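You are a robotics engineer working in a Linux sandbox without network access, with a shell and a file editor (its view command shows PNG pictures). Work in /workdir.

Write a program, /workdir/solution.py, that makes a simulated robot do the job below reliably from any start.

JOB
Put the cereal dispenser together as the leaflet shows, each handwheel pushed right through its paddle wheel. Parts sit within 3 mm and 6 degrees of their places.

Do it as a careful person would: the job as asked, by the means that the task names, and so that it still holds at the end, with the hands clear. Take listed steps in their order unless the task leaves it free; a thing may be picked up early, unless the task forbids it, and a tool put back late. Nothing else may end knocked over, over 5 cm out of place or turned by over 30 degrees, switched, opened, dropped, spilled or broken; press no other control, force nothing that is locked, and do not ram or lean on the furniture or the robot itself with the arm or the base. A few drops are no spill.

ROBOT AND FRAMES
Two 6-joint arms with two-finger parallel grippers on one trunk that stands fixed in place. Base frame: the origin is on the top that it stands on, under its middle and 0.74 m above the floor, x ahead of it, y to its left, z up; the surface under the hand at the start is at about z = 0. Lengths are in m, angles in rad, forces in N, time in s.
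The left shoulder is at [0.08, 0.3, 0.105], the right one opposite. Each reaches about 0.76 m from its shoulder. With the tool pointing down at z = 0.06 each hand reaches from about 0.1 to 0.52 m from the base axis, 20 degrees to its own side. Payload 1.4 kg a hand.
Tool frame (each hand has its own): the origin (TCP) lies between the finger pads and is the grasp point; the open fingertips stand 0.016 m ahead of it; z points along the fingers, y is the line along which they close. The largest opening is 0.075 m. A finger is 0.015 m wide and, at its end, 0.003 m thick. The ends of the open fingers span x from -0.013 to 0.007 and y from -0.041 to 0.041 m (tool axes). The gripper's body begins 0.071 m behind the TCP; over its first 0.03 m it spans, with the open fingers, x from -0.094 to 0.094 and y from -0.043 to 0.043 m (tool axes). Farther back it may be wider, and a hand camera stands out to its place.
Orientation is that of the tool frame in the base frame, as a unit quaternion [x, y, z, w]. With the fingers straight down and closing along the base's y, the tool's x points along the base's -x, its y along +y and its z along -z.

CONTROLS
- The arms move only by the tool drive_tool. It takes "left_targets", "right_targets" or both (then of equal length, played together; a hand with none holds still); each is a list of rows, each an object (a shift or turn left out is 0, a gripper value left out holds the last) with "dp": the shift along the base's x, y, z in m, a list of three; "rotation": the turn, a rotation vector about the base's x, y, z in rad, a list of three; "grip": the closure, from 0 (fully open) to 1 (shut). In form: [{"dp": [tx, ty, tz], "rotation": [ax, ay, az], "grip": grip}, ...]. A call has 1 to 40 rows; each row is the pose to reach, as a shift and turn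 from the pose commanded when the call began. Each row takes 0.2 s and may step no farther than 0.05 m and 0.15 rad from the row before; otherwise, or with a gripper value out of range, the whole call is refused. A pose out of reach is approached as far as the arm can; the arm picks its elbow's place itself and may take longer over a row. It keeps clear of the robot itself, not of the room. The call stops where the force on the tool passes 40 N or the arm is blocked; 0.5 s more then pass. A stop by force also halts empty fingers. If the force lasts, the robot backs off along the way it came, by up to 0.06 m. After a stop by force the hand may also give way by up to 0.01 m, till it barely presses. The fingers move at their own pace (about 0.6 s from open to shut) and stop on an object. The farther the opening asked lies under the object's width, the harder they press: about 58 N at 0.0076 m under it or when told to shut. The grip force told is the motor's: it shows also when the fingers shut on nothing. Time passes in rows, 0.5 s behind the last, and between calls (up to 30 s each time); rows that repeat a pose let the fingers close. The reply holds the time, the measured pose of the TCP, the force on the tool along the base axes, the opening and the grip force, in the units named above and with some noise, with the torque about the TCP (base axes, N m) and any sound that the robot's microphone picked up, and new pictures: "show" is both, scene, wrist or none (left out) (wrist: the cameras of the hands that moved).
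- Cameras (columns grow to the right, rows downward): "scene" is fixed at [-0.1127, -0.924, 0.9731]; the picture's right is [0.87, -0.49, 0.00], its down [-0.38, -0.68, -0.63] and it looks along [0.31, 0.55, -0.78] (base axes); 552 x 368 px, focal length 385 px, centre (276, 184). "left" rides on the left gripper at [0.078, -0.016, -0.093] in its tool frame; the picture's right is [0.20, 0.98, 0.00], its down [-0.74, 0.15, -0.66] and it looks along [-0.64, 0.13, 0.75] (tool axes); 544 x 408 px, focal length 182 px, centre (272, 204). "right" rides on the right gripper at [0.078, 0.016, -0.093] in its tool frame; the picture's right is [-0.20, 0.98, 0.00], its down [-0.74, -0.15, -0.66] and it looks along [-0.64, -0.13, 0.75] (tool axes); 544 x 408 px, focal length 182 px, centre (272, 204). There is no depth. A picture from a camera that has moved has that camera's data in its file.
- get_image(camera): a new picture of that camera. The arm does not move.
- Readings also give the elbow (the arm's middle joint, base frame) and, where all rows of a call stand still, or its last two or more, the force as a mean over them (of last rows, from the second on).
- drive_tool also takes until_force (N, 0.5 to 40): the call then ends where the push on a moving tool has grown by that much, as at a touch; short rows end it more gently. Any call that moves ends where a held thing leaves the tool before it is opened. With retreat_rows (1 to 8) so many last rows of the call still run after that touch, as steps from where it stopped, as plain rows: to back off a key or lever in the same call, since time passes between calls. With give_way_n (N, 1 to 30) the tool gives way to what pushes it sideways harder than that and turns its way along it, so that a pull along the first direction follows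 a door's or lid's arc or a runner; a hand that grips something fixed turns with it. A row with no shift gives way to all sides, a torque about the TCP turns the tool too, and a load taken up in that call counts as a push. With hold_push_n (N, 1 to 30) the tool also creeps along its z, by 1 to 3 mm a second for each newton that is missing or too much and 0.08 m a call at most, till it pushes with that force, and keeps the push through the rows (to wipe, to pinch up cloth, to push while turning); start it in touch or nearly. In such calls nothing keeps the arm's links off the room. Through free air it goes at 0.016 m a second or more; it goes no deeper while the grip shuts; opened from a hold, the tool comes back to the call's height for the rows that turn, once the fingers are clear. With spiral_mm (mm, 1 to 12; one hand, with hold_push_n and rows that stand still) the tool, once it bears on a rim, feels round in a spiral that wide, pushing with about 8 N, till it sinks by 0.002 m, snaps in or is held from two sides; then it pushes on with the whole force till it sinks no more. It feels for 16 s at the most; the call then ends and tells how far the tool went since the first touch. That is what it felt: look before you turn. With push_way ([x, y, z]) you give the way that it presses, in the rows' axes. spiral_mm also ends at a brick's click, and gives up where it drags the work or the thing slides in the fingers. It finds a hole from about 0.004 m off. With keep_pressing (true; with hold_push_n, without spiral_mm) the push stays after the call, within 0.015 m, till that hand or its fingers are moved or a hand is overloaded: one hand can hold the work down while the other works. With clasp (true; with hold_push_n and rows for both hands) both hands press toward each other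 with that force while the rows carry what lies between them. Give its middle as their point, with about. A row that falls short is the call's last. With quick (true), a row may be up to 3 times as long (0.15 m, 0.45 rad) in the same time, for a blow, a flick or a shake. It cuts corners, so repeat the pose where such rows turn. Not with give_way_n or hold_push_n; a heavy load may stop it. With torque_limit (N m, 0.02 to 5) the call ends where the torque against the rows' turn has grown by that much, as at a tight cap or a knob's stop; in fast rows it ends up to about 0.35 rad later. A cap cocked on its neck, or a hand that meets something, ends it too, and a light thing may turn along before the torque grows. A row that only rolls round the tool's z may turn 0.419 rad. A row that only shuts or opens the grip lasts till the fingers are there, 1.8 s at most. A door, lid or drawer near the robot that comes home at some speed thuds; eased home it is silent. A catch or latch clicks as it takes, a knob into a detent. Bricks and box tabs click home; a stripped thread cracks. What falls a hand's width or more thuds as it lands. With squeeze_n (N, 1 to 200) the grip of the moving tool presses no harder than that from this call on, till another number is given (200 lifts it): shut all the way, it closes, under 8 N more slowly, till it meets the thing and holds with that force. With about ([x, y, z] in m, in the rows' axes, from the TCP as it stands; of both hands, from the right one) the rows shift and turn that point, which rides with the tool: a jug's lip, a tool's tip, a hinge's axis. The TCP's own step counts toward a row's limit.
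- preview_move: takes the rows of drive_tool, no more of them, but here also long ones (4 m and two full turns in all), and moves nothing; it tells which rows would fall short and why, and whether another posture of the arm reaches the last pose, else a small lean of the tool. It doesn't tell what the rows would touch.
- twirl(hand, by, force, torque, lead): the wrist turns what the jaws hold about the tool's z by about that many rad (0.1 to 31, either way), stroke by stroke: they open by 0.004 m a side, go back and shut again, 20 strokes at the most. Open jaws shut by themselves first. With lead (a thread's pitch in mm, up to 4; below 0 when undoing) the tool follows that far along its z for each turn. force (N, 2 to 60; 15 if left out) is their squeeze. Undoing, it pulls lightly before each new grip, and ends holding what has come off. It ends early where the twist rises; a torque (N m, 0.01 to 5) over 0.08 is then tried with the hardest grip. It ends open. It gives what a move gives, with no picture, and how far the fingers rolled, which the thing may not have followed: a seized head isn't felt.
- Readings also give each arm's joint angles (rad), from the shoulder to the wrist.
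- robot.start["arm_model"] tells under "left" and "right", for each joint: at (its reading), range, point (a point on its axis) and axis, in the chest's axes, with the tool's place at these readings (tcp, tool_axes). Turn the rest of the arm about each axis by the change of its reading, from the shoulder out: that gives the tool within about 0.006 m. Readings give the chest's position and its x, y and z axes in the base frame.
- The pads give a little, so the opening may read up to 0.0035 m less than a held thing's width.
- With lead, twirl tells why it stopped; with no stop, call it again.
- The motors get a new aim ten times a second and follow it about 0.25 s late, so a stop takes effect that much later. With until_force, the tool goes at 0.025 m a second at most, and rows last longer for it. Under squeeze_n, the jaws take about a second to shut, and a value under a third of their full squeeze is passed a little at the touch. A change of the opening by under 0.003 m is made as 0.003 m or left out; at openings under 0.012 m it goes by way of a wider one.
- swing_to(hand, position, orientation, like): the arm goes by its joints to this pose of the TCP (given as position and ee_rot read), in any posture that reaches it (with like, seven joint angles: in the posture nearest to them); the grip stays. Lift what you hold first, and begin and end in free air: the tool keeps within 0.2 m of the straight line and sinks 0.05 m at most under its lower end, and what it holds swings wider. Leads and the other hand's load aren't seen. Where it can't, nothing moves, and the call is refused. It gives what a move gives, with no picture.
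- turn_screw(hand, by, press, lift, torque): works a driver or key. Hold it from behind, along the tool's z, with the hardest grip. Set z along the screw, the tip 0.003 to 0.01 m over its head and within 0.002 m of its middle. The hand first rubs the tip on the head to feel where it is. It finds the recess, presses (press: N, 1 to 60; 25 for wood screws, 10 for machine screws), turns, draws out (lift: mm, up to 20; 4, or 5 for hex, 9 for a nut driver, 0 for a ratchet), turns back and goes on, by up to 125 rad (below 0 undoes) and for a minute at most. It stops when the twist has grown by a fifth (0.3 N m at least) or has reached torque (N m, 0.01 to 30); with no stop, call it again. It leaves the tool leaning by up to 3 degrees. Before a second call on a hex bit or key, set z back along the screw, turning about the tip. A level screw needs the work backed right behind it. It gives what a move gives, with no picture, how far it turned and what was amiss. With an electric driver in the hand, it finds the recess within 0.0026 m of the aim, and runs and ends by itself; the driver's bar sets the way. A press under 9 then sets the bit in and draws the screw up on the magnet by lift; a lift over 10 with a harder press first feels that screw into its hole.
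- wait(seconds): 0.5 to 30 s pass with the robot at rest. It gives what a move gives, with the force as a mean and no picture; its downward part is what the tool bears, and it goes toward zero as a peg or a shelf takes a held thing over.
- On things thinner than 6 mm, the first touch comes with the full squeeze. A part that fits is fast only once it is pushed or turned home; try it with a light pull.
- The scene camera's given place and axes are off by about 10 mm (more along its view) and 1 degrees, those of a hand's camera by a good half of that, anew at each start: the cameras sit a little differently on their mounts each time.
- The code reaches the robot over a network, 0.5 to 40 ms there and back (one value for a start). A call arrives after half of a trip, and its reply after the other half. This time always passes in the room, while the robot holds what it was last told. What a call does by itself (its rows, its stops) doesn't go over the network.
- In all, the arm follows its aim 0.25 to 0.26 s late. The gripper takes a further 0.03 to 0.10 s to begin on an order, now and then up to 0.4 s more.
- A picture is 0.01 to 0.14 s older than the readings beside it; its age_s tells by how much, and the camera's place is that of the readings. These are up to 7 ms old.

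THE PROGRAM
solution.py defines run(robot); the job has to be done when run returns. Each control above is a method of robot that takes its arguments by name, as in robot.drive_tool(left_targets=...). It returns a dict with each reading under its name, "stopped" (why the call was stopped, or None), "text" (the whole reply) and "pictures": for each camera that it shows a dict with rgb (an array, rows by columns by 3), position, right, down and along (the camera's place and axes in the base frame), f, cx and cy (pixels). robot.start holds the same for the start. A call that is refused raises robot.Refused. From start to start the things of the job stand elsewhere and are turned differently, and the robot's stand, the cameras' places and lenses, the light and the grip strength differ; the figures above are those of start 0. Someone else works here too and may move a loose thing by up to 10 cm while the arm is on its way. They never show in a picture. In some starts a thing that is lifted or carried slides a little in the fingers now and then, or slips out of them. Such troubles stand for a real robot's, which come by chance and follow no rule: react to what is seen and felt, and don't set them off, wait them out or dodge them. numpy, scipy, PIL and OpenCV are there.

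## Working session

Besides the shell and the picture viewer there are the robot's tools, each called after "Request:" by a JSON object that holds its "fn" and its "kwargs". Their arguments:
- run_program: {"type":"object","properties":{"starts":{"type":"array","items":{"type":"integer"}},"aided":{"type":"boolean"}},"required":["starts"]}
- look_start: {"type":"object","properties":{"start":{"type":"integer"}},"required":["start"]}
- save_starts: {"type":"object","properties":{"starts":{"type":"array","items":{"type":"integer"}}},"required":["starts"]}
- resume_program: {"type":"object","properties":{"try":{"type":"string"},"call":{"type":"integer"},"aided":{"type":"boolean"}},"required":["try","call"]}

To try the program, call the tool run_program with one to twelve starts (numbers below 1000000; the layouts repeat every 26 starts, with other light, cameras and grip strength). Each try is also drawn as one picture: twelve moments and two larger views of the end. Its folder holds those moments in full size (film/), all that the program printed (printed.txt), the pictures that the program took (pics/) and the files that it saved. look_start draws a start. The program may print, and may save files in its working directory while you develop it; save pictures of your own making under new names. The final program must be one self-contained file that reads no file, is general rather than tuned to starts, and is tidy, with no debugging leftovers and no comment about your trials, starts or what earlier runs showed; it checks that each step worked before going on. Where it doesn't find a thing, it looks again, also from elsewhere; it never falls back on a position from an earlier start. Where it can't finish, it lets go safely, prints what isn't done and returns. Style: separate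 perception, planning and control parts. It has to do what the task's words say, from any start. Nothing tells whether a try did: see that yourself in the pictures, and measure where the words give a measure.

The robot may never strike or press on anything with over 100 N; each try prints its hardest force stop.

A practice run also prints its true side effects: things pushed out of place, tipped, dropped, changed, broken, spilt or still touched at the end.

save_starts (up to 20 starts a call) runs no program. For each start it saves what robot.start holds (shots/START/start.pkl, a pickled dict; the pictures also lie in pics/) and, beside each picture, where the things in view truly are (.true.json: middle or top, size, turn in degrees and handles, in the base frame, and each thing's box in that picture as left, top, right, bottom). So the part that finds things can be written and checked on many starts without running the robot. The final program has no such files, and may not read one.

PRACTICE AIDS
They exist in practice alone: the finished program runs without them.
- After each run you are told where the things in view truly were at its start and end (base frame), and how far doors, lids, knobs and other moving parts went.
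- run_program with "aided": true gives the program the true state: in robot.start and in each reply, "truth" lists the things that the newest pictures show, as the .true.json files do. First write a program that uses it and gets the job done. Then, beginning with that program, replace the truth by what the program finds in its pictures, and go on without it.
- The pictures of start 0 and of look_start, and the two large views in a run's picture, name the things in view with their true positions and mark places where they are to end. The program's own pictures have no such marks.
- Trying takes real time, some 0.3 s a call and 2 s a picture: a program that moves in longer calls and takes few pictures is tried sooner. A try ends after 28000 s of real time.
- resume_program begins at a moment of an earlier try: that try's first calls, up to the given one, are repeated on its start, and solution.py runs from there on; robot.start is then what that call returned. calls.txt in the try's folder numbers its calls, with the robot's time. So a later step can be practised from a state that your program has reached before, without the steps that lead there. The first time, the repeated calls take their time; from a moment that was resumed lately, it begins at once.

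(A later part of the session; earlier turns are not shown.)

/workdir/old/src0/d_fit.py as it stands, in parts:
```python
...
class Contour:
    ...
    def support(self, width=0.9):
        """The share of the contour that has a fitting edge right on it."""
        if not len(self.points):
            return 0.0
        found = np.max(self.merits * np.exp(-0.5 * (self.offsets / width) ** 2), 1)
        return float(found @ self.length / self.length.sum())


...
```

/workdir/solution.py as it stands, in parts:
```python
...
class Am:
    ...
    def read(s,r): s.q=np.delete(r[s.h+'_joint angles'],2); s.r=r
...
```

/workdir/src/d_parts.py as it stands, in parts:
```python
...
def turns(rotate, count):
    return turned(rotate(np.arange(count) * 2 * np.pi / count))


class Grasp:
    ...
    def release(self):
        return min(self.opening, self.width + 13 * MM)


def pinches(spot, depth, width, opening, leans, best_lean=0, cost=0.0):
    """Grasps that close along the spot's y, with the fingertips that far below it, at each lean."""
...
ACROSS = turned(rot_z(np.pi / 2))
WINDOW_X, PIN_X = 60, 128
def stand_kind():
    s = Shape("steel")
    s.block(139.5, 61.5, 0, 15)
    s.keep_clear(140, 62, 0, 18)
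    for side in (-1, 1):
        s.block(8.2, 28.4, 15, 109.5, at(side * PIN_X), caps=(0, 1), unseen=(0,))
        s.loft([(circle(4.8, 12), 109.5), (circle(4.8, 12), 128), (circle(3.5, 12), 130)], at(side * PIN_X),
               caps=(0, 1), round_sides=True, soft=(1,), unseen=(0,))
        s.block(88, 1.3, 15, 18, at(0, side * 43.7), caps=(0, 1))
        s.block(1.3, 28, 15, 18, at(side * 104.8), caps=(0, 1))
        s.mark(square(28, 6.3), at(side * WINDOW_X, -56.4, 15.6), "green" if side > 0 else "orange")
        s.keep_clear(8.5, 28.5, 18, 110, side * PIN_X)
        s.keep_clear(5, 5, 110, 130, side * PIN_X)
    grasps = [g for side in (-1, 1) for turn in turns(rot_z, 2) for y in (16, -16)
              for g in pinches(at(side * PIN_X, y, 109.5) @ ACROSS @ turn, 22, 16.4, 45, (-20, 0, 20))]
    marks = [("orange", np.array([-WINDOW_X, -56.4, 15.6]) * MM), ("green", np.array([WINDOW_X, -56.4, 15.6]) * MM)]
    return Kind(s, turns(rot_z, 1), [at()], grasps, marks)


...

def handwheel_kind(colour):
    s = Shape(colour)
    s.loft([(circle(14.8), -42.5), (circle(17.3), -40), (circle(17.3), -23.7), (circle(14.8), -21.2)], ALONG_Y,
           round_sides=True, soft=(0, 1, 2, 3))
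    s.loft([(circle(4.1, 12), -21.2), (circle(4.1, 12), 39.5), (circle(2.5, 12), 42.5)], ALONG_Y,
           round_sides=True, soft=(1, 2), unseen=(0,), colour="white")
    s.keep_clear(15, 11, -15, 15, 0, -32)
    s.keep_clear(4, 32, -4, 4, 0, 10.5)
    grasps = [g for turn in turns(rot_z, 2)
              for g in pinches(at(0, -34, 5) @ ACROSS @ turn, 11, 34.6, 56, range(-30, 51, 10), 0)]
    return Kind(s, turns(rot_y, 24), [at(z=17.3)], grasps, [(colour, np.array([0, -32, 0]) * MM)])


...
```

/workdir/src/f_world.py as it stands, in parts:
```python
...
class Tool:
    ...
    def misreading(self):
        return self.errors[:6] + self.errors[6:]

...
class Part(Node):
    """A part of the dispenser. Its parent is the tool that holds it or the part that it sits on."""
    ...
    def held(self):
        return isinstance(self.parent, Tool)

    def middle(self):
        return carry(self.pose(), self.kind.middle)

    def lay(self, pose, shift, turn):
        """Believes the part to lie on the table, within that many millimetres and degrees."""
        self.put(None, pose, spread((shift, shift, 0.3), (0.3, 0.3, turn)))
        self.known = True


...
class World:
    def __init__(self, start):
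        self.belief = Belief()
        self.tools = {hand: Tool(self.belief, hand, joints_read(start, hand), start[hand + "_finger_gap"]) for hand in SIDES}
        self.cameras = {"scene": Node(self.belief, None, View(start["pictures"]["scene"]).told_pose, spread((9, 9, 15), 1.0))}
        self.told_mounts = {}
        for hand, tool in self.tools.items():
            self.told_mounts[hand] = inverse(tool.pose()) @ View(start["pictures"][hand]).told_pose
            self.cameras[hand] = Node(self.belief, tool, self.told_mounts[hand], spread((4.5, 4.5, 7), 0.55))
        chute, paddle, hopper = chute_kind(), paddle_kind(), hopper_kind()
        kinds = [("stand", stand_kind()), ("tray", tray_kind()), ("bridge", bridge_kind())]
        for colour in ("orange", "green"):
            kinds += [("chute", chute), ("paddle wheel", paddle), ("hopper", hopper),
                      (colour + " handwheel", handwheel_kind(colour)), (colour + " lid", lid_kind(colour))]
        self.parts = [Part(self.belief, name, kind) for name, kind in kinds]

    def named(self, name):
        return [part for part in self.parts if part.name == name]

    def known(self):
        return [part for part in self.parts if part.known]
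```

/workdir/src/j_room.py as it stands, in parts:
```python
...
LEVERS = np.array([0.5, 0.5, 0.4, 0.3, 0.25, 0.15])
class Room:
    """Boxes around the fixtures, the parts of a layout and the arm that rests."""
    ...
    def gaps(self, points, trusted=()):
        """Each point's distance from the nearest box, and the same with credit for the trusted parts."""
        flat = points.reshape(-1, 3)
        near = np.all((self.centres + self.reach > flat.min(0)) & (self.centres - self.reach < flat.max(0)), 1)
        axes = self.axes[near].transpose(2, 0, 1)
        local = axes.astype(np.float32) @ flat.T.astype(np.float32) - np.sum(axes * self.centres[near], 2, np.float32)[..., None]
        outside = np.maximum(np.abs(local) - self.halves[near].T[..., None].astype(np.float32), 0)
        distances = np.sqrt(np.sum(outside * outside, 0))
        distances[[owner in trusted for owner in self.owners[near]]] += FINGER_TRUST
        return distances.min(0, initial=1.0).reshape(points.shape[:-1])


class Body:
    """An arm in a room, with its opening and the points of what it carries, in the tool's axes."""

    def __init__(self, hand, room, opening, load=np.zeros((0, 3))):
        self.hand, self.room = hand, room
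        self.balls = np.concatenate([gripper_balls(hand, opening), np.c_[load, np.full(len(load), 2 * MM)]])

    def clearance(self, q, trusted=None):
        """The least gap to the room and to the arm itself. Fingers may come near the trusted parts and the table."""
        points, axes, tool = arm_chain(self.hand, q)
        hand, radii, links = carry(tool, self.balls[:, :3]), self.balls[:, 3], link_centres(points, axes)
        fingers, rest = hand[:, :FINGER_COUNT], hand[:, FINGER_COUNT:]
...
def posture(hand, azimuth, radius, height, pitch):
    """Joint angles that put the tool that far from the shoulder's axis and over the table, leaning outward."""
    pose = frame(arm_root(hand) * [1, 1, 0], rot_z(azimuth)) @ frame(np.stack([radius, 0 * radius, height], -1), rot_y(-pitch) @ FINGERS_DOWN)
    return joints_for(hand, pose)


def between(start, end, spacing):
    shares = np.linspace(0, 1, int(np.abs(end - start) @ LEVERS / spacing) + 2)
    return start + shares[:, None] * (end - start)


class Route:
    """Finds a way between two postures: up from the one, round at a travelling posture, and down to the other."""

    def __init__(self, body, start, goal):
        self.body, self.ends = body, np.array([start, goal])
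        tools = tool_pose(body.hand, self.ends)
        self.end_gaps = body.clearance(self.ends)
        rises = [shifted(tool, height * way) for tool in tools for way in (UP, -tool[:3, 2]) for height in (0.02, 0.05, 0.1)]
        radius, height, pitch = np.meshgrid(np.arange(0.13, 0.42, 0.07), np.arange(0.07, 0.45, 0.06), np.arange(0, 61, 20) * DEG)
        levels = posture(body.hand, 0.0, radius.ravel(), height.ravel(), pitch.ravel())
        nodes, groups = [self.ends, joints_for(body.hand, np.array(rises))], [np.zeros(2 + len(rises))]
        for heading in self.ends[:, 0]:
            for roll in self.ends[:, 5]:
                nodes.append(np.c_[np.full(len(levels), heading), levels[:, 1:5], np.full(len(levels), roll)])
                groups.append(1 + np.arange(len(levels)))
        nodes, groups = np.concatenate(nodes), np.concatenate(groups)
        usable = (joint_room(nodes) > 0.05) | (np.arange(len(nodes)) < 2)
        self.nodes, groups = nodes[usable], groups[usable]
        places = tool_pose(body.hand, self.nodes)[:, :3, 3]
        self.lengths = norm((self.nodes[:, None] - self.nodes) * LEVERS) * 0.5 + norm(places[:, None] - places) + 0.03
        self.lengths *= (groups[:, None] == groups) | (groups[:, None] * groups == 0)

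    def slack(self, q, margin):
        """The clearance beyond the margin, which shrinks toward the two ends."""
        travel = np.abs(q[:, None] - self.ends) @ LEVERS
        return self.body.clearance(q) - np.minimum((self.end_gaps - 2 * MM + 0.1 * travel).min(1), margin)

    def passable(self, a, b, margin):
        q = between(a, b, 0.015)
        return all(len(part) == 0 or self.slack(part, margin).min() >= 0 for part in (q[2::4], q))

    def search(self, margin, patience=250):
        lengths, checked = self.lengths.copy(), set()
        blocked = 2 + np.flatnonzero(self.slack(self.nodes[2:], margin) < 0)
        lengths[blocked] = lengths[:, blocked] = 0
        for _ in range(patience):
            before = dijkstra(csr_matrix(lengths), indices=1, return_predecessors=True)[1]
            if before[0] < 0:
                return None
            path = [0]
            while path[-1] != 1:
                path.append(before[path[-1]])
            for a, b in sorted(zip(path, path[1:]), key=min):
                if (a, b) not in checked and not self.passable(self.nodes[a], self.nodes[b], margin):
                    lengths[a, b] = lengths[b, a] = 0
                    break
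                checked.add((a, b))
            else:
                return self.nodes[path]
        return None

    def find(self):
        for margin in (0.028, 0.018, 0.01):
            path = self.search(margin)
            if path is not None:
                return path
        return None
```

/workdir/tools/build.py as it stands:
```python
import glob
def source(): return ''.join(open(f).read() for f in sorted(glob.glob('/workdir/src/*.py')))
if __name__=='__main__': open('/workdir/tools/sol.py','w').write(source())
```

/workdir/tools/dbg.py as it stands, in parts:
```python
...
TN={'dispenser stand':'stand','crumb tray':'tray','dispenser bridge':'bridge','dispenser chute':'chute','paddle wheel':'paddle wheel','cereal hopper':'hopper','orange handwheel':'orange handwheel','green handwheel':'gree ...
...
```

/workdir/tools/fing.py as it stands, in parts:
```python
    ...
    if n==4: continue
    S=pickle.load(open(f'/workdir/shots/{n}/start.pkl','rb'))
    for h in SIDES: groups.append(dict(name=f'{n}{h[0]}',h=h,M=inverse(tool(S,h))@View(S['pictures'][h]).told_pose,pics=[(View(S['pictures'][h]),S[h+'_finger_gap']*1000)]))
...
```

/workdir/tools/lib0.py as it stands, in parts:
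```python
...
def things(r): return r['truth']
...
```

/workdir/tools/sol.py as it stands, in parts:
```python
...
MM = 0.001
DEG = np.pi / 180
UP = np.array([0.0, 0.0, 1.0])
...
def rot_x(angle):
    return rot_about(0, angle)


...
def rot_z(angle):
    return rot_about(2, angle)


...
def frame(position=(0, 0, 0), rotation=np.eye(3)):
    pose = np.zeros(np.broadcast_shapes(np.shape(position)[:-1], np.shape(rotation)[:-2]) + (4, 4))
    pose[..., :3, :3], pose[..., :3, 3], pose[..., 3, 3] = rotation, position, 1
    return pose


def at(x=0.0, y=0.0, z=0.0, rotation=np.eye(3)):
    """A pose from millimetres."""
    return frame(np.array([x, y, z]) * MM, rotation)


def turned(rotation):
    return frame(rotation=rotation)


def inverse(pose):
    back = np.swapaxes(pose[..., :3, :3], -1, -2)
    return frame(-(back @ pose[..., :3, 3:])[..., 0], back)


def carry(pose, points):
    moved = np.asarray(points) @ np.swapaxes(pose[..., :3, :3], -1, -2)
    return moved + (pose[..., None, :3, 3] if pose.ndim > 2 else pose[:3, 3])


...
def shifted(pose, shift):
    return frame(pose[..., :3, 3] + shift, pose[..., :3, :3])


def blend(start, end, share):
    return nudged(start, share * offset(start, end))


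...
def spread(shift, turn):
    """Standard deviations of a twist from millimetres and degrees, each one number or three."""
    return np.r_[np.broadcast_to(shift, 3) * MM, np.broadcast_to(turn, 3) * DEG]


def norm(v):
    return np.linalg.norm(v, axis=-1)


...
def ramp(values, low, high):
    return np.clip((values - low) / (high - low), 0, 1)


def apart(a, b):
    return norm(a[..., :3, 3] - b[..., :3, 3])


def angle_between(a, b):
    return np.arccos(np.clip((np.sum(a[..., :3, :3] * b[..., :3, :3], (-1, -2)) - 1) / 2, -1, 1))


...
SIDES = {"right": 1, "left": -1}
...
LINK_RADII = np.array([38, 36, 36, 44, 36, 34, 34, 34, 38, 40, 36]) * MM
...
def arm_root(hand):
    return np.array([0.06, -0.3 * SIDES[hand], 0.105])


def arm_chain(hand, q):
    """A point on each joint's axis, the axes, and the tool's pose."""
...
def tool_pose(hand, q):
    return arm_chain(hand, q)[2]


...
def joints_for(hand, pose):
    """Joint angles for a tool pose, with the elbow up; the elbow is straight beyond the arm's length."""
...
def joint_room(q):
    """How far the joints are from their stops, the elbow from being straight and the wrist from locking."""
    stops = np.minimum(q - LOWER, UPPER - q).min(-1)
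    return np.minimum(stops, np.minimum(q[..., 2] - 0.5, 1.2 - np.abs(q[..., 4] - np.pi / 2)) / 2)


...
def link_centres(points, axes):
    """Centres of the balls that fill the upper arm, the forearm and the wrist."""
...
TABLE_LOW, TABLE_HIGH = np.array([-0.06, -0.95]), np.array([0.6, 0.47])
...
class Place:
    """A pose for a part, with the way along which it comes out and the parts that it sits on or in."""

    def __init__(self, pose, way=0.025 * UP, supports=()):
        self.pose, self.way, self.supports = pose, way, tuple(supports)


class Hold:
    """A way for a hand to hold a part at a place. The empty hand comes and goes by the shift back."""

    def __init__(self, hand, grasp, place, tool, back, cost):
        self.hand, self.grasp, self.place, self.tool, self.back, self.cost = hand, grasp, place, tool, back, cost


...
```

```bash
cd /workdir; export OMP_NUM_THREADS=1 OPENBLAS_NUM_THREADS=1
python3 - <<'E'
p='src/j_room.py'; s=open(p).read()
s=s.replace('''        """Each point's distance from the nearest box, and the same with credit for the trusted parts."""''','''        """Each point's distance from the nearest box; the trusted parts count as a little farther off."""''')
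s=s.replace('''        return distances.min(0, initial=1.0).reshape(points.shape[:-1])
''','''        return distances.min(0, initial=1.0).reshape(points.shape[:-1])

    def floor_gaps(self, points, below=0.14, cell=4 * MM):
        """Each point's distance, as seen from above, from the boxes that begin below that height."""
        free = np.ones(np.ceil((TABLE_HIGH - TABLE_LOW) / cell).astype(int)[::-1], np.uint8)
        signs = np.stack(np.meshgrid(*3 * [(-1, 1)]), -1).reshape(-1, 3)
        for centre, axes, half in zip(self.centres, self.axes, self.halves):
            corners = centre + signs * half @ axes.T
            if corners[:, 2].min() < below:
                cv2.fillConvexPoly(free, cv2.convexHull(np.round((corners[:, :2] - TABLE_LOW) / cell).astype(np.int32)), 0)
        gaps = cv2.distanceTransform(np.pad(free[1:-1, 1:-1], 1), cv2.DIST_L2, 5) * cell
        cells = np.clip(np.round((points[..., :2] - TABLE_LOW) / cell).astype(int), 0, np.array(free.shape[::-1]) - 1)
        return gaps[cells[..., 1], cells[..., 0]]
''')
s=s.replace('''def between(start''','''def arm_boxes(hand, q):
    """Boxes, as (pose, half sizes in millimetres), around an arm."""
    points, axes, tool = arm_chain(hand, q)
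    boxes = [(frame(centre), 3 * [radius / MM]) for centre, radius in zip(link_centres(points, axes), LINK_RADII)]
    return boxes + [(frame(arm_root(hand) - 0.03 * UP), (48, 48, 78)), (tool @ at(6, 0, -115), (103, 50, 50)),
                    (tool @ at(-30, 0, -26), (45, 50, 42))]


def between(start''')
open(p,'w').write(s)
E
cat > src/k_plan.py <<'E'


# ======================================================================================
# Planning: how to hold a part
# ======================================================================================

LEAST_GAP, LEAST_ROOM, LIFT = 5 * MM, 0.06, 0.025 * UP


class Place:
    """A pose for a part, with the way along which it comes out and the parts that it sits on or in."""

    def __init__(self, pose, way=LIFT, supports=()):
        self.pose, self.way, self.supports = pose, way, tuple(supports)


class Hold:
    """A way for a hand to hold a part at a place. The empty hand comes and goes by the shift back."""

    def __init__(self, hand, grasp, place, tool, back, cost):
        self.hand, self.grasp, self.place, self.tool, self.back, self.cost = hand, grasp, place, tool, back, cost


def reaches(world, hand, kind, place, grasps, taking):
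    """The tool poses of each grasp's variants at a place (or a stack of them), and how awkward each is."""
    slants = kind.slants if taking and not place.supports else np.zeros(1)
    tips = at(z=14) @ turned(rot_x(slants)) @ at(z=-14)
    variants = kind.symmetries[:, None] @ np.array([g.pose for g in grasps])[:, None, None] @ tips
    tools = place.pose[..., None, None, None, :, :] @ variants
    q, lifted = (joints_for(hand, pose) - world.tools[hand].misreading() for pose in (tools, shifted(tools, place.way)))
    spare = np.minimum(joint_room(q), joint_room(lifted))
    costs = (np.array([g.cost for g in grasps])[:, None, None] + np.abs(slants) / (8 * DEG)
             + 2 * ramp(spare, 0.25, LEAST_ROOM) ** 2 + 0.6 * (q[..., 4] - np.pi / 2) ** 2 + 0.05 * q[..., 5] ** 2)
    costs[(spare < LEAST_ROOM) | (tools[..., 2, 2] > -0.2)] = np.inf
    return tools.reshape(tools.shape[:-4] + (-1, 4, 4)), costs.reshape(costs.shape[:-2] + (-1,))


def holds(world, hand, part, place, room, grasps, taking):
    """The best hold for each of the grasps that the hand can use at a place. The room has the part there."""
    found = {}
    if not grasps:
        return found
    tools, costs = reaches(world, hand, part.kind, place, grasps, taking)
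    openings = np.array([g.opening if taking else g.release() for g in grasps])
    top = carry(place.pose, part.kind.skin)[:, 2].max()
    for opening in set(openings):
        which, variant = np.nonzero(np.isfinite(costs) & (openings == opening)[:, None])
        if not len(which):
            continue
        tool, body = tools[which, variant], Body(hand, room, opening)
        rise = np.maximum(top - carry(tool, [[0, 0, 0.016]])[:, :, 2], 0) + 0.012
        for back in (rise * UP, rise * tool[:, :3, 2] / np.minimum(tool[:, 2:3, 2], -0.5)):
            q = joints_for(hand, np.stack([shifted(tool, shift) for shift in (0, back / 2, back, place.way / 2, place.way)]))
            gap = body.clearance(q.reshape(-1, 6), (part,) + place.supports).reshape(5, -1).min(0)
            spare = joint_room(q[2] - world.tools[hand].misreading())
            total = costs[which, variant] + 3 * ramp(gap, 0.012, LEAST_GAP) ** 2 + ramp(spare, 0.15, 0.03)
            for k in np.flatnonzero((gap > LEAST_GAP) & (spare > 0.03)):
                grasp = grasps[which[k]]
                if grasp not in found or total[k] < found[grasp].cost:
                    found[grasp] = Hold(hand, grasp, place, tool[k], back[k], total[k])
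    return found


# ======================================================================================
# Planning: the leaflet's steps, and what to move next
# ======================================================================================

class Seat:
    """Where a part belongs on its support. It comes in against the way, engaging over the last depth of it."""

    def __init__(self, part, support, local, way, depth):
        self.part, self.support, self.local, self.way, self.depth = part, support, local, np.array(way) * MM, depth * MM

    def taken(self):
        return self.support is None or self.part.parent is self.support.part

    def pose(self, site=None):
        """The pose as the parts under it stand now, or with the stand at another site."""
        if self.support is None:
            return self.part.pose() if site is None else site
        real = site is None and self.support.taken()
        return (self.support.part.pose() if real else self.support.pose(site)) @ self.local

    def place(self, site=None):
        pose, supports, seat = self.pose(site), [], self.support
        while seat:
            supports, seat = supports + [seat.part], seat.support
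        return Place(pose, pose[:3, :3] @ self.way, supports)


def leaflet_seats(world):
    """The seats in the leaflet's order; the stand's x runs from its orange label to its green one."""
    def twins(name):
        return sorted(world.named(name), key=lambda part: carry(inverse(stand.part.pose()), part.middle())[0])

    def coloured(name):
        return world.named("orange " + name) + world.named("green " + name)

    stand = Seat(world.named("stand")[0], None, at(), (0, 0, 0), 0)
    tray = Seat(world.named("tray")[0], stand, at(z=15), (0, 0, 20), 3)
    bridge = Seat(world.named("bridge")[0], stand, at(z=115.5), (0, 0, 29), 20.5)
    chutes = [Seat(part, bridge, at(x, 0, -10), (0, 0, 25), 16) for part, x in zip(twins("chute"), (-WINDOW_X, WINDOW_X))]
    paddles = [Seat(part, chute, at(z=51), (0, 0, 42), 22) for part, chute in zip(twins("paddle wheel"), chutes)]
    wheels = [Seat(part, chute, at(0, -10, 51), (0, -70, 0), 61.5) for part, chute in zip(coloured("handwheel"), chutes)]
    hoppers = [Seat(part, chute, at(z=58), (0, 0, 18), 8) for part, chute in zip(twins("hopper"), chutes)]
    lids = [Seat(part, hopper, at(z=123), (0, 0, 16), 7) for part, hopper in zip(coloured("lid"), hoppers)]
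    return [tray, bridge] + chutes + paddles + wheels + hoppers + lids


class Move:
    """Taking a part and putting it down again, on its seat or, with none, on the table."""

    def __init__(self, part, take, put, seat=None):
        self.part, self.take, self.put, self.seat = part, take, put, seat
        self.cost = take.cost + put.cost


PARKED = {"left": posture("left", 50 * DEG, np.array(0.17), np.array(0.23), 25 * DEG),
          "right": posture("right", -60 * DEG, np.array(0.17), np.array(0.23), 25 * DEG)}
SITES = frame(np.mgrid[0.25:0.35:0.03, -0.31:-0.16:0.035, 0:1].reshape(3, -1, 1).transpose(1, 2, 0),
              rot_z(np.array([-100, -90, -80]) * DEG)).reshape(-1, 4, 4)
UNREACHABLE = 12.0


def other(hand):
    return "left" if hand == "right" else "right"


class Planner:
    def __init__(self, world):
        self.world, self.seats = world, leaflet_seats(world)
        self.stand = self.seats[0].support.part
        self.site = None

    def open_seats(self):
        return [seat for seat in self.seats if not seat.taken()]

    def room(self, layout, hand, idle=None):
        idle = PARKED[other(hand)] if idle is None else idle
        return Room(layout, self.world.rests + arm_boxes(other(hand), idle))

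    def holds(self, part, place, layout, taking, grasps=None):
        """For each hand, the best hold for each grasp."""
        return {hand: holds(self.world, hand, part, place, self.room({**layout, part: place.pose}, hand),
                            list(part.kind.grasps if grasps is None else grasps[hand]), taking) for hand in SIDES}

    def source(self, part, layout):
        """Where a part is. One that hangs in its seat has to come out by the seat's way."""
        for seat in self.seats:
            place = seat.place()
            if seat.part.kind is part.kind and seat.support.taken() and apart(place.pose, layout[part]) < seat.depth + 0.02:
                return Place(layout[part], place.way, place.supports)
        return Place(layout[part])

    def direct(self, part, goal, layout, seat=None):
        puts = self.holds(part, goal, layout, False)
        takes = self.holds(part, self.source(part, layout), layout, True, puts)
        moves = [Move(part, take, puts[hand][grasp], seat) for hand in SIDES for grasp, take in takes[hand].items()]
        return sorted(moves, key=lambda move: move.cost)

    def layout_before(self, seat, layout, site=None):
        """How things will stand when it is this seat's turn."""
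        earlier = self.seats[:self.seats.index(seat)]
        moved = {} if site is None else {self.stand: site}
        return {**layout, **moved, **{s.part: s.pose(site) for s in earlier if site is not None or not s.taken()}}

    def spots(self, part, layout, keep_free):
        """Poses in which the part can lie on the table, and a cost for how near they are to other things."""
        kind = part.kind
        spun = kind.lies[0] @ kind.symmetries @ inverse(kind.lies[0])
        yaws = np.arange(0, 2 * np.pi / np.sum(spun[:, 2, 2] > 0.999) - 1e-6, (10 if kind.radius > 0.1 else 22.5) * DEG)
        grid = np.mgrid[0.1:0.45:0.02, -0.74:0.34:0.02, 0:1].reshape(3, -1, 1).transpose(1, 2, 0)
        poses = frame(grid, rot_z(yaws)).reshape(-1, 4, 4) @ kind.lies[0]
        fixed = [box for hand in SIDES for box in arm_boxes(hand, PARKED[hand])]
        room = Room({p: pose for p, pose in layout.items() if p is not part}, self.world.rests + fixed + keep_free)
        gaps = room.floor_gaps(carry(poses, kind.skin)).min(1)
        return poses[gaps > 0.014], 2.5 * ramp(gaps[gaps > 0.014], 0.06, 0.014) ** 2

    def keep_free(self, part):
        """The table around the stand, where no part is to be set down; tall ones keep farther off."""
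        margin = 45 if part.kind.middle[2] > 0.05 else 5
        sites = [self.stand.pose()] + ([] if self.site is None else [self.site])
        return [(site @ at(0, -margin, 10), (140 + margin, 62 + 2 * margin, 10)) for site in sites]

    def rough_costs(self, part, poses, partners, taking):
        """The least cost at each pose, by reach alone, of a hold together with its partner at the other end."""
        best = np.full(len(poses), np.inf)
        for hand, paired in partners.items():
            grasps = sorted(paired, key=lambda grasp: paired[grasp].cost)[:10]
            near = np.flatnonzero(norm((poses[:, :3, 3] - arm_root(hand))[:, :2]) < 0.62)
            for rows in np.array_split(near, len(near) // 200 + 1) if grasps else []:
                costs = reaches(self.world, hand, part.kind, Place(poses[rows]), grasps, taking)[1].min(-1)
                best[rows] = np.minimum(best[rows], (costs + [paired[g].cost for g in grasps]).min(-1))
        return best

    def set_aside(self, seat, layout, takes=None, keep_free=()):
        """Moves that lay a part on the table where it can be taken to its seat from, the best first."""
        part, source = seat.part, self.source(seat.part, layout)
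        takes = takes or self.holds(part, source, layout, True)
        later = self.layout_before(seat, layout, self.site)
        finals = self.holds(part, seat.place(self.site), later, False)
        poses, costs = self.spots(part, layout, self.keep_free(part) + list(keep_free))
        costs += 2 * apart(poses, source.pose) + 2 * apart(poses, seat.pose(self.site))
        totals = costs + self.rough_costs(part, poses, takes, False)
        totals[np.isfinite(totals)] += self.rough_costs(part, poses[np.isfinite(totals)], finals, True)
        moves = []
        for _ in range(120):
            k = np.argmin(totals) if len(totals) else None
            if k is None or totals[k] > min([move.cost + 0.3 for move in moves], default=1e9):
                break
            totals[(apart(poses, poses[k]) < 0.03) & (angle_between(poses, poses[k]) < 12 * DEG)] += 0.5
            totals[k], spot = np.inf, Place(poses[k])
            again = self.holds(part, spot, later, True, finals)
            onward = [hold.cost + finals[hand][grasp].cost for hand in SIDES for grasp, hold in again[hand].items()]
            for hand, puts in self.holds(part, spot, layout, False, takes).items() if onward else []:
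                for grasp, put in puts.items():
                    moves.append(Move(part, takes[hand][grasp], put))
                    moves[-1].cost += min(onward) + costs[k]
        return sorted(moves, key=lambda move: move.cost)

    def site_cost(self, site):
        """How awkward the whole job is with the stand at this site and nothing else around."""
        total = 0.0
        for seat in self.open_seats():
            found = self.holds(seat.part, seat.place(site), self.layout_before(seat, {}, site), False)
            least = min([hold.cost for hand in SIDES for hold in found[hand].values()], default=UNREACHABLE)
            total += min(least + max(least - 1.5, 0), UNREACHABLE)
        return total

    def in_the_way(self, site, layout):
        """The seats whose parts lie where the stand would pass on its way to the site."""
        sweep = [(blend(self.stand.pose(), site, share) @ at(z=10), (140, 62, 10)) for share in np.linspace(0, 1, 5)]
        room = Room({}, sweep)
        return [seat for seat in self.open_seats()
                if room.gaps(carry(layout[seat.part], seat.part.kind.skin) * [1, 1, 0]).min() < 0.012 * (apart(site, self.stand.pose()) > 0)]

    def choose_site(self, layout):
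        """Where the stand should be, or None if it may as well stay."""
        here = self.stand.pose()
        best = (self.site_cost(here) - 1.5, None)
        free = Room({}, self.world.rests).floor_gaps(carry(SITES, self.stand.kind.skin)).min(1) > 0.012
        efforts = [25 * apart(site, here) + 4 * angle_between(site, here) + len(self.in_the_way(site, layout)) for site in SITES[free]]
        for k in np.argsort(efforts)[:30]:
            if efforts[k] + 8 < best[0]:
                best = min(best, (efforts[k] + self.site_cost(SITES[free][k]), SITES[free][k]), key=lambda entry: entry[0])
        return best[1]

    def unblock(self, seat, layout):
        """Moves that take away what lies nearest to a part that no hand gets at."""
        spots = [layout[seat.part], seat.pose()]
        near = Room({}, [(spot, (30, 30, 30)) for spot in spots])
        others = sorted((s for s in self.open_seats() if s is not seat),
                        key=lambda s: near.gaps(carry(layout[s.part], s.part.kind.skin)).min() - s.part.kind.middle[2])[:3]
        helpful = [s for s in others
                   if self.direct(seat.part, seat.place(), {p: pose for p, pose in layout.items() if p is not s.part})]
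        for s in helpful + others:
            yield from self.set_aside(s, layout, keep_free=[(frame(spots[0][:3, 3]), (110, 110, 10))])

    def moves(self):
        """What could be moved next, the best first."""
        layout, seats = self.world.layout(), self.open_seats()
        if self.site is not None:
            for seat in self.in_the_way(self.site, layout):
                yield from self.set_aside(seat, layout)
            yield from self.direct(self.stand, Place(self.site, 0 * UP), layout)
        for seat in seats[1:]:
            later = self.layout_before(seat, layout)
            if not self.direct(seat.part, seat.place(), later):
                takes = self.holds(seat.part, self.source(seat.part, layout), later, True)
                if min([hold.cost for hand in SIDES for hold in takes[hand].values()], default=UNREACHABLE) > 2.5:
                    yield from self.set_aside(seat, layout)
        direct = self.direct(seats[0].part, seats[0].place(), layout, seats[0])
        yield from (move for move in direct if move.cost < 6)
        yield from sorted(self.set_aside(seats[0], layout) + direct, key=lambda move: move.cost + 2 * (move.seat is None))
        yield from self.unblock(seats[0], layout)
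E
python3 - <<'E'
p='/workdir/src/f_world.py'; s=open(p).read()
s=s.replace('''        self.parts = [Part(self.belief, name, kind) for name, kind in kinds]
''','''        self.parts = [Part(self.belief, name, kind) for name, kind in kinds]
        self.rests = []
''')
s+='''
    def layout(self):
        return {part: part.pose() for part in self.known() if not part.held()}
'''
open(p,'w').write(s)
p='/workdir/src/d_parts.py'; s=open(p).read()
s=s.replace('''for turn in turns(rot_z, 2) for y in (16, -16)
              for g in pinches(at(side * PIN_X, y, 109.5) @ ACROSS @ turn, 22, 16.4, 45, (-20, 0, 20))]''','''for turn in turns(rot_z, 2)
              for g in pinches(at(side * PIN_X, 0, 109.5) @ ACROSS @ turn, 40, 16.4, 45, (-20, 0, 20))]''')
open(p,'w').write(s)
E
cat > tools/plansim.py <<'E'
exec(open('/workdir/tools/dbg.py').read())
def world_from_truth(n):
    S=pickle.load(open(f'/workdir/shots/{n}/start.pkl','rb')); W=World(S); T={}
    for f in glob.glob(f'/workdir/shots/{n}/pics/*.true.json'):
        for t in json.load(open(f))['things']: T[(t['name'],tuple(t['centre']))]=t
    for t in T.values():
        ps=[p for p in W.parts if p.name==TN.get(t['name']) and not p.known]
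        if not ps: continue
        p=ps[0]; R=rot_z(t['yaw']*DEG); p.lay(frame((*t['centre'][:2],0),R)@p.kind.lies[0],1,1)
        if 'handwheel' in p.name: W.rests.append((p.pose()@at(0,28,-7),(16,7,10)))
    return W
def sim(n,routes=True):
    W=world_from_truth(n)
    if len(W.known())<13: print(n,'incomplete'); return
    P=Planner(W); t0=time.time(); P.site=P.choose_site(W.layout()); st=P.stand.pose()
    out='%d st(%.2f,%.2f) '%(n,st[0,3],st[1,3])+('' if P.site is None else '->(%.2f,%.2f) '%tuple(P.site[:2,3]))+'%.0fs: '%(time.time()-t0)
    q=dict(PARKED)
    for it in range(30):
        if not P.open_seats(): break
        t0=time.time(); mv=None; skipped=0
        for m in P.moves():
            h=m.take.hand; lay=W.layout()
            if routes:
                r1=Route(Body(h,P.room(lay,h),m.take.grasp.opening),PARKED[h],joints_for(h,shifted(m.take.tool,m.take.back))).find()
                r2=r1 is not None and (m.part is P.stand or Route(Body(h,P.room({p:x for p,x in lay.items() if p is not m.part},h),m.take.grasp.width,carry(inverse(m.take.tool)@lay[m.part],m.part.kind.skin)),joints_for(h,shifted(m.take.tool,m.take.place.way)),joints_for(h,shifted(m.put.tool,m.put.place.way))).find() is not None)
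                if not r2:
                    skipped+=1
                    if skipped>6: break
                    continue
            mv=m; break
        if mv is None: out+=' STUCK at '+P.open_seats()[0].part.name; break
        nm=''.join(w[:2] for w in mv.part.name.split())
        out+=' %s%s%s%.1f%s'%(nm,'' if mv.seat else '>(%.2f,%.2f)'%tuple(mv.put.place.pose[:2,3]),mv.take.hand[0].upper(),mv.cost,'!'*skipped)+('[%.0fs]'%(time.time()-t0) if time.time()-t0>2.5 else '')
        if mv.seat: mv.part.put(mv.seat.support.part,mv.seat.local,spread(1,1))
        else: mv.part.lay(mv.put.place.pose,1,1)
        if mv.part is P.stand: P.site=None
    print(out,flush=True)
if __name__=='__main__':
    for n in sys.argv[1:]: sim(int(n))
E
python3 tools/build.py; time python3 tools/plansim.py 0 1 2 3 5 7
```

```text
0 st(0.27,-0.31) 0s:  STUCK at tray
1 st(0.26,-0.20) 0s:  STUCK at tray
2 st(0.22,-0.21) ->(0.28,-0.17) 1s:  br>(0.10,0.10)L8.1 ho>(0.34,0.26)L3.0 st>(0.28,-0.17)R0.7 STUCK at trayTraceback (most recent call last):
  File "/workdir/tools/plansim.py", line 39, in <module>
    for n in sys.argv[1:]: sim(int(n))
                           ~~~^^^^^^^^
  File "/workdir/tools/plansim.py", line 21, in sim
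    for m in P.moves():
             ~~~~~~~^^
  File "/workdir/tools/sol.py", line 1508, in moves
    yield from self.set_aside(seat, layout)
               ~~~~~~~~~~~~~~^^^^^^^^^^^^^^
  File "/workdir/tools/sol.py", line 1448, in set_aside
    totals = costs + self.rough_costs(part, poses, takes, False)
                     ~~~~~~~~~~~~~~~~^^^^^^^^^^^^^^^^^^^^^^^^^^^
  File "/workdir/tools/sol.py", line 1436, in rough_costs
    costs = reaches(self.world, hand, part.kind, Place(poses[rows]), grasps, taking)[1].min(-1)
            ~~~~~~~^^^^^^^^^^^^^^^^^^^^^^^^^^^^^^^^^^^^^^^^^^^^^^^^^^^^^^^^^^^^^^^^^
  File "/workdir/tools/sol.py", line 1279, in reaches
    return tools.reshape(tools.shape[:-4] + (-1, 4, 4)), costs.reshape(costs.shape[:-2] + (-1,))
           ~~~~~~~~~~~~~^^^^^^^^^^^^^^^^^^^^^^^^^^^^^^^
ValueError: cannot reshape array of size 0 into shape (0,4,newaxis,4,4)

real	1m5.151s
user	1m4.356s
sys	0m0.507s
```

```bash
cd /workdir; export OMP_NUM_THREADS=1 OPENBLAS_NUM_THREADS=1
sed -i 's/for rows in np.array_split(near, len(near) \/\/ 200 + 1) if grasps else \[\]:/for rows in np.array_split(near, len(near) \/\/ 200 + 1) if grasps and len(near) else []:/' src/k_plan.py; python3 tools/build.py
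cat > /tmp/p.py <<'E'
exec(open('/workdir/tools/plansim.py').read().split("if __name__")[0])
W=world_from_truth(1); P=Planner(W); lay=W.layout(); s=P.seats[0]
D=P.direct(s.part,s.place(),lay,s); print(len(D))
for m in D[:3]:
    h=m.take.hand; print(m.cost,m.take.cost,joints_for(h,m.take.tool)/DEG,joints_for(h,m.put.tool)/DEG)
    t=time.time(); R=Route(Body(h,P.room(lay,h),m.take.grasp.opening),PARKED[h],joints_for(h,shifted(m.take.tool,m.take.back))); print(R.end_gaps,len(R.nodes),R.find(),time.time()-t)
    t=time.time(); R=Route(Body(h,P.room({p:x for p,x in lay.items() if p is not m.part},h),m.take.grasp.width,carry(inverse(m.take.tool)@lay[m.part],m.part.kind.skin)),joints_for(h,shifted(m.take.tool,m.take.place.way)),joints_for(h,shifted(m.put.tool,m.put.place.way)))
    print(R.end_gaps,len(R.nodes),R.find(),time.time()-t)
    print((R.body.clearance(R.nodes)>0.01).sum())
print(PARKED['right']/DEG)
E
python3 /tmp/p.py
```

```text
39
0.9419332427839695 0.38694297227571867 [-55.86  27.18  93.21  53.54  82.04 -52.44] [ 34.58 -17.34 138.19  54.8   80.99 -64.08]
[0.06 0.02] 320 [[-1.05 -0.5   1.77  1.44  1.57  0.  ]
 [-0.97  0.45  1.56  1.03  1.43 -0.92]] 0.020565032958984375
[0.02 0.02] 326 None 2.975048303604126
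266
1.019452355888632 0.4198098338858746 [-52.39  33.42  84.84  61.74  90.   -49.39] [ 42.5  -11.72 135.49  56.23  90.   -56.5 ]
[0.06 0.02] 318 [[-1.05 -0.5   1.77  1.44  1.57  0.  ]
 [-0.91  0.56  1.41  1.17  1.57 -0.86]] 0.019428014755249023
[0.02 0.02] 324 None 2.9270777702331543
254
1.266971553608554 0.5912048913469894 [-49.38  40.66  75.34  70.93  97.22 -45.94] [ 48.94  -4.67 132.1   59.02  97.65 -49.62]
[0.06 0.02] 316 [[-1.05 -0.5   1.77  1.44  1.57  0.  ]
 [-0.86  0.69  1.24  1.33  1.7  -0.8 ]] 0.01918625831604004
[0.02 0.01] 320 None 3.2460529804229736
238
[-60.   -28.92 101.6   82.32  90.     0.  ]
```

```bash
cd /workdir; export OMP_NUM_THREADS=1 OPENBLAS_NUM_THREADS=1
python3 - <<'E'
p='src/j_room.py'; s=open(p).read()
s=s[:s.index('class Route:')]+'''class Route:
    """Finds a way between two postures, over postures near each end and travelling postures in between."""

    def __init__(self, body, start, goal):
        self.body, self.ends = body, np.array([start, goal])
        self.end_gaps, tools = body.clearance(self.ends), tool_pose(body.hand, self.ends)
        nearby = [shifted(tool, height * way) for tool in tools for way in (UP, -tool[:3, 2])
                  for height in (0.015, 0.03, 0.05, 0.08, 0.11)]
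        random = np.random.default_rng(0)
        for tool in tools:
            sizes = random.uniform(0.1, 1, (130, 1))
            shifts = sizes * (0.13 * UP + 0.05 * random.normal(size=(130, 3)))
            twists = Rotation.from_rotvec(sizes * 0.25 * random.normal(size=(130, 3))).as_matrix()
            nearby += list(frame(tool[:3, 3] + shifts, twists @ tool[:3, :3]))
        radius, height, pitch = np.meshgrid(np.arange(0.13, 0.42, 0.07), np.arange(0.07, 0.45, 0.06), np.arange(0, 61, 20) * DEG)
        levels = posture(body.hand, 0.0, radius.ravel(), height.ravel(), pitch.ravel())
        nodes, groups = [joints_for(body.hand, np.array(nearby))], [-1 - np.arange(len(nearby))]
        for heading in self.ends[:, 0]:
            for roll in self.ends[:, 5]:
                nodes.append(np.c_[np.full(len(levels), heading), levels[:, 1:5], np.full(len(levels), roll)])
                groups.append(np.arange(len(levels)))
        usable = joint_room(np.concatenate(nodes)) > 0.06
        self.nodes, self.groups = np.concatenate(nodes)[usable], np.concatenate(groups)[usable]

    def slack(self, q, margin):
        """The clearance beyond the margin, which shrinks toward the two ends."""
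        travel = np.abs(q[:, None] - self.ends) @ LEVERS
        return self.body.clearance(q) - np.minimum((self.end_gaps - 3 * MM + 0.06 * travel).min(1), margin)

    def passable(self, a, b, margin):
        q = between(a, b, 0.015)
        return all(len(part) == 0 or self.slack(part, margin).min() >= 0 for part in (q[2::4], q))

    def search(self, margin, patience=120):
        clear = self.slack(self.nodes, margin) >= 0
        nodes, groups = np.concatenate([self.ends, self.nodes[clear]]), np.r_[-1000, -1001, self.groups[clear]]
        places = tool_pose(self.body.hand, nodes)[:, :3, 3]
        lengths = norm((nodes[:, None] - nodes) * LEVERS) + norm(places[:, None] - places)
        linked = (np.argsort(np.argsort(lengths, 1), 1) < 12) | (groups[:, None] == groups)
        lengths, checked = (lengths + 0.01) * (linked | linked.T), set()
        for _ in range(patience):
            before = dijkstra(csr_matrix(lengths), indices=1, return_predecessors=True)[1]
            if before[0] < 0:
                break
            path = [0]
            while path[-1] != 1:
                path.append(before[path[-1]])
            failed = [(a, b) for a, b in zip(path, path[1:])
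                      if (a, b) not in checked and not self.passable(nodes[a], nodes[b], margin)]
            if not failed:
                return self.shortened(list(nodes[path]), margin)
            checked.update(zip(path, path[1:]))
            for a, b in failed:
                lengths[a, b] = lengths[b, a] = 0
        return None

    def shortened(self, path, margin):
        for k in range(len(path) - 2):
            for skip in range(len(path) - 1, k + 1, -1):
                if self.passable(path[k], path[skip], margin):
                    del path[k + 1:skip]
                    break
        return np.array(path)

    def find(self):
        for margin in (0.028, 0.018, 0.01):
            path = self.ends if self.passable(*self.ends, margin) else self.search(margin)
            if path is not None:
                return path
        return None
'''
open(p,'w').write(s)
E
python3 tools/build.py; python3 /tmp/p.py | grep -v '^ \['; (python3 tools/plansim.py 0 1 2 3 5 6 7 8 9 11 > /tmp/o1 &  python3 tools/plansim.py 12 13 14 15 16 17 18 19 21 22 23 24 25 > /tmp/o2; wait; cat /tmp/o1 /tmp/o2)
```

```text
39
0.9419332427839695 0.38694297227571867 [-55.86  27.18  93.21  53.54  82.04 -52.44] [ 34.58 -17.34 138.19  54.8   80.99 -64.08]
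[0.06 0.02] 430 [[-1.05 -0.5   1.77  1.44  1.57  0.  ]
[0.02 0.02] 524 [[-0.97  0.45  1.56  1.03  1.43 -0.92]
396
1.019452355888632 0.4198098338858746 [-52.39  33.42  84.84  61.74  90.   -49.39] [ 42.5  -11.72 135.49  56.23  90.   -56.5 ]
[0.06 0.02] 402 [[-1.05 -0.5   1.77  1.44  1.57  0.  ]
[0.02 0.02] 497 [[-0.91  0.56  1.41  1.17  1.57 -0.86]
359
1.266971553608554 0.5912048913469894 [-49.38  40.66  75.34  70.93  97.22 -45.94] [ 48.94  -4.67 132.1   59.02  97.65 -49.62]
[0.06 0.02] 368 [[-1.05 -0.5   1.77  1.44  1.57  0.  ]
[0.02 0.01] 445 [[-0.86  0.69  1.25  1.33  1.7  -0.8 ]
300
[-60.   -28.92 101.6   82.32  90.     0.  ]
0 st(0.27,-0.31) 0s:  trR2.0 br>(0.14,0.14)L8.3 brR3.6 chR0.5 chR0.5 pawhR1.9 pawhR1.7 orhaL0.5 grhaR1.6 hoR1.5 ho>(0.12,-0.60)R2.9 hoR1.4 orliR4.2 grliR4.2
1 st(0.26,-0.20) 0s:  trR0.9 br>(0.10,0.12)L8.8 brR2.7 chL1.0 chR0.5 pawhR3.4 pawhR1.6 orhaR1.5 grhaR4.9! hoL1.5 hoR2.2 orliR4.3 grliR4.1
2 st(0.22,-0.21) ->(0.28,-0.17) 1s:  br>(0.10,0.10)L8.1 ho>(0.34,0.26)L3.0 st>(0.28,-0.17)R0.7 trR1.0 brR2.1 chR2.4 chR3.5 pawhR1.7 pawhR1.8 orhaL0.9 grhaR1.5 hoL1.3 hoR1.6 orliL5.3 grliR4.2
3 st(0.24,-0.20) ->(0.28,-0.17) 1s:  pawh>(0.16,-0.46)R2.5 ho>(0.44,-0.72)R4.5 st>(0.28,-0.17)R0.6 trR0.9 brL3.9 chL0.9 chR0.3 pawhR1.7 pawhR1.5 orhaL0.9 grhaR1.5 hoR1.4 hoR1.2 orliL5.0 grliR4.2
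5 st(0.24,-0.31) ->(0.31,-0.31) 1s:  br>(0.14,0.14)L7.8 ch>(0.10,-0.58)R1.4 st>(0.31,-0.31)R0.6 trR1.0 brR3.2 chR0.5 chR0.3 pawhR1.6 pawhR1.5 orhaL0.5 grhaR1.4 hoR0.8 hoR1.5 orliR3.5 grliR3.2
6 st(0.27,-0.30) ->(0.31,-0.31) 1s:  st>(0.31,-0.31)R0.6 trR2.8 brR8.3 chR0.4 chR0.4 pawh>(0.16,-0.04)R2.4 pawhR1.4 pawhR1.5 orhaL0.9 grhaR1.9 hoR1.1 hoR1.4 orliR3.4 grliR4.2
7 st(0.19,-0.20) ->(0.28,-0.20) 1s:  ho>(0.10,-0.50)R4.4 ho>(0.40,-0.70)R3.5 st>(0.28,-0.20)R0.7 trR1.0 br>(0.40,-0.10)L9.5 brR2.3 chR1.2 chR1.6 pawhR1.6 pawhR1.4 orhaL0.9 grha>(0.26,-0.44)R4.5!! grhaR2.1 hoR1.6 hoR1.2 orliR3.5 grliR4.2
8 st(0.23,-0.20) ->(0.28,-0.20) 1s:  ho>(0.40,-0.70)R3.6 st>(0.28,-0.20)R0.6 trR1.1 orli>(0.10,0.12)L7.4 orli>(0.10,0.12)R6.7[3s] orli>(0.10,0.12)R6.7[3s] orli>(0.10,0.12)R6.7[3s] orli>(0.10,0.12)R6.7[3s] orli>(0.10,0.12)R6.7[3s] orli>(0.10,0.12)R6.7[3s] orli>(0.10,0.12)R6.7[3s] orli>(0.10,0.12)R6.7[3s] orli>(0.10,0.12)R6.7[3s] orli>(0.10,0.12)R6.7[3s] orli>(0.10,0.12)R6.7[3s] orli>(0.10,0.12)R6.7[3s] orli>(0.10,0.12)R6.7[3s] orli>(0.10,0.12)R6.7[3s] orli>(0.10,0.12)R6.7[3s] orli>(0.10,0.12)R6.7[3s] orli>(0.10,0.12)R6.7[3s] orli>(0.10,0.12)R6.7[3s] orli>(0.10,0.12)R6.7[3s] orli>(0.10,0.12)R6.7[3s] orli>(0.10,0.12)R6.7[3s] orli>(0.10,0.12)R6.7[3s] orli>(0.10,0.12)R6.7[3s] orli>(0.10,0.12)R6.7[3s] orli>(0.10,0.12)R6.7[3s] orli>(0.10,0.12)R6.7[3s]
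9 st(0.28,-0.30) 0s:  trR1.2 brR8.1 chR2.2 chR0.5 pawh>(0.20,-0.08)L3.2 pawhR1.5 pawhR1.7 orhaL2.1 grhaR1.5 hoR1.4 hoR1.9 orliR4.3 grliR4.3
11 incomplete
12 st(0.28,-0.20) 0s:  trR0.9 ch>(0.10,-0.62)R1.7 pawh>(0.10,-0.10)R2.7 orli>(0.10,0.12)L7.0 orli>(0.10,0.12)R6.5[3s] orli>(0.10,0.12)R6.5[3s] orli>(0.10,0.12)R6.5[3s] orli>(0.10,0.12)R6.5[3s] orli>(0.10,0.12)R6.5[3s] orli>(0.10,0.12)R6.5[3s] orli>(0.10,0.12)R6.5[3s] orli>(0.10,0.12)R6.5[3s] orli>(0.10,0.12)R6.5[3s] orli>(0.10,0.12)R6.5[3s] orli>(0.10,0.12)R6.5[3s] orli>(0.10,0.12)R6.5[3s] orli>(0.10,0.12)R6.5[3s] orli>(0.10,0.12)R6.5[3s] orli>(0.10,0.12)R6.5[3s] orli>(0.10,0.12)R6.5[3s] orli>(0.10,0.12)R6.5[3s] orli>(0.10,0.12)R6.5[3s] orli>(0.10,0.12)R6.5[3s] orli>(0.10,0.12)R6.5[3s] orli>(0.10,0.12)R6.5[3s] orli>(0.10,0.12)R6.5[3s] orli>(0.10,0.12)R6.5[3s] orli>(0.10,0.12)R6.5[3s] orli>(0.10,0.12)R6.5[3s] orli>(0.10,0.12)R6.5[3s]
13 st(0.27,-0.20) 0s:  trR1.0 br>(0.12,0.10)L8.7 brR2.9 chL1.3 chR1.9 pawh>(0.14,0.02)L2.4 pawhR1.4 pawhR1.5 orhaR1.5 grha>(0.16,-0.54)R3.3!![3s] grha>(0.16,-0.54)R3.2!![3s] grha>(0.16,-0.54)R3.2!![3s] grha>(0.16,-0.54)R3.2!![3s] grha>(0.16,-0.54)R3.2!![3s] grha>(0.16,-0.54)R3.2!![3s] grha>(0.16,-0.54)R3.2!! grha>(0.16,-0.54)R3.2!! grha>(0.16,-0.54)R3.2!![3s] grha>(0.16,-0.54)R3.2!![3s] grha>(0.16,-0.54)R3.2!![3s] grha>(0.16,-0.54)R3.2!![3s] grha>(0.16,-0.54)R3.2!![3s] grha>(0.16,-0.54)R3.2!![3s] grha>(0.16,-0.54)R3.2!![3s] grha>(0.16,-0.54)R3.2!![3s] grha>(0.16,-0.54)R3.2!! grha>(0.16,-0.54)R3.2!! grha>(0.16,-0.54)R3.2!! grha>(0.16,-0.54)R3.2!! grha>(0.16,-0.54)R3.2!!
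14 st(0.26,-0.30) ->(0.31,-0.31) 1s:  ch>(0.12,-0.52)R1.1 st>(0.31,-0.31)R0.6 trR1.6 br>(0.16,0.14)L7.8 brR3.0 chR0.4 chR0.3 pawhR1.6 pawh>(0.20,-0.52)R3.5 pawhR1.4 orhaL0.6 grhaR1.9 hoR1.0 hoR2.0 orliR3.3 grliR4.2
15 st(0.24,-0.30) ->(0.31,-0.28) 1s:  ho>(0.10,0.10)R4.5 st>(0.31,-0.28)R0.6 trR2.0 brR5.6 chR1.9 chR0.3 pawhR1.6 pawhR1.5 orha>(0.22,-0.04)L2.0 orhaL0.4 grhaR1.4 hoR0.9 hoR2.9 orliR3.5 grliR4.2
16 st(0.23,-0.29) ->(0.31,-0.31) 2s:  br>(0.26,0.16)L7.4 ho>(0.26,0.28)L4.1 ho>(0.10,-0.62)R4.2 st>(0.31,-0.31)R0.6 trR2.0 brR2.8 chR1.2 chR0.5 pawh>(0.20,-0.04)R2.2 pawhR1.4 pawh>(0.22,-0.54)R2.5 pawhR1.4 orhaL0.7 ho>(0.14,-0.04)R3.9 grhaR1.5 hoR1.3 hoR1.6 orliR4.1 grliR3.3
17 st(0.24,-0.30) ->(0.31,-0.28) 1s:  ch>(0.10,-0.50)R1.3 st>(0.31,-0.28)R0.6 trR1.0 br>(0.16,0.14)L7.8 brR3.1 chR0.4 chR0.3 pawhR1.6 pawhR1.5 orhaL0.5 grhaR1.4 hoR1.2 hoR1.4 orliR3.3 grliR4.1
18 st(0.20,-0.20) ->(0.28,-0.20) 1s:  ho>(0.10,-0.68)R4.0 st>(0.28,-0.20)R0.7 trR1.0 br>(0.12,0.02)L7.0 brR2.3 chR0.6 chR0.4 pawhR1.6 pawhR1.6 orhaL0.9 grhaR2.2 hoR1.4 hoR1.5 orliR3.2 grliR4.0
19 st(0.22,-0.19) ->(0.25,-0.17) 1s:  st>(0.25,-0.17)R1.0 trR0.9 brL3.0 chL0.9 chR0.4 pawhR1.8 pawhR1.6 orhaR1.6 grha>(0.16,-0.54)R3.7!![3s] grha>(0.16,-0.54)R3.6!! grha>(0.16,-0.54)R3.6!! grha>(0.16,-0.54)R3.6!! grha>(0.16,-0.54)R3.6!! grha>(0.16,-0.54)R3.6!! grha>(0.16,-0.54)R3.6!! grha>(0.16,-0.54)R3.6!! grha>(0.16,-0.54)R3.6!! grha>(0.16,-0.54)R3.6!! grha>(0.16,-0.54)R3.6!! grha>(0.16,-0.54)R3.6!! grha>(0.16,-0.54)R3.6!! grha>(0.16,-0.54)R3.6!! grha>(0.16,-0.54)R3.6!! grha>(0.16,-0.54)R3.6!! grha>(0.16,-0.54)R3.6!! grha>(0.16,-0.54)R3.6!! grha>(0.16,-0.54)R3.6!! grha>(0.16,-0.54)R3.6!! grha>(0.16,-0.54)R3.6!! grha>(0.16,-0.54)R3.6!!
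21 st(0.24,-0.20) ->(0.28,-0.17) 1s:  br>(0.28,0.32)L8.7 ch>(0.24,-0.44)R1.5 st>(0.28,-0.17)R0.5 trR1.0 brL4.8 chR1.0 chR0.3 pawhR1.9 pawhR1.5 orhaL0.9 grhaR1.5 hoL1.3 hoR1.6 orliR3.3 grliR4.1
22 st(0.20,-0.19) ->(0.28,-0.17) 1s:  ch>(0.14,0.04)R1.3 ho>(0.10,-0.68)R4.1 st>(0.28,-0.17)R0.7 trR0.9 brL4.7 chR0.5 chR0.4 pawhR1.8 pawhR1.4 orhaL0.9 grhaR1.5 hoR1.5 hoR1.3 orliR4.4 grliR4.1
23 st(0.20,-0.20) ->(0.28,-0.20) 1s:  ho>(0.16,-0.68)R3.8 ho>(0.10,-0.50)R4.0 st>(0.28,-0.20)R0.7 trR1.0 br>(0.12,0.10)L8.4 brR2.8 chL1.6 ch>(0.10,-0.12)R2.0 chR0.3 pawh>(0.14,0.00)R2.3 pawhR1.4 pawh>(0.22,-0.44)R2.7 pawhR1.4 orhaL0.9 grha>(0.12,-0.10)R4.8 grhaL1.3 hoR1.5 hoR1.5 orliR3.6 grliR4.1
24 st(0.28,-0.20) 0s:  trR0.9 ch>(0.10,-0.50)R1.2 orli>(0.10,0.10)L7.2 br>(0.32,0.22)L13.1 brR7.2 chL1.6 chR0.3 pawhR1.6 pawhR1.4 orhaL1.3 grhaR1.6 hoR1.6 hoR1.5 orliR3.2 grliR4.2
25 st(0.28,-0.30) 0s:  trR1.5 br>(0.14,0.14)L8.2 brR3.4 chR0.5 ch>(0.14,-0.48)R1.5 chR0.4 pawhR1.9 pawhR2.2 orhaL2.1 grhaR1.5 hoR1.5 hoR1.9 orliR4.2 grliR4.0
```

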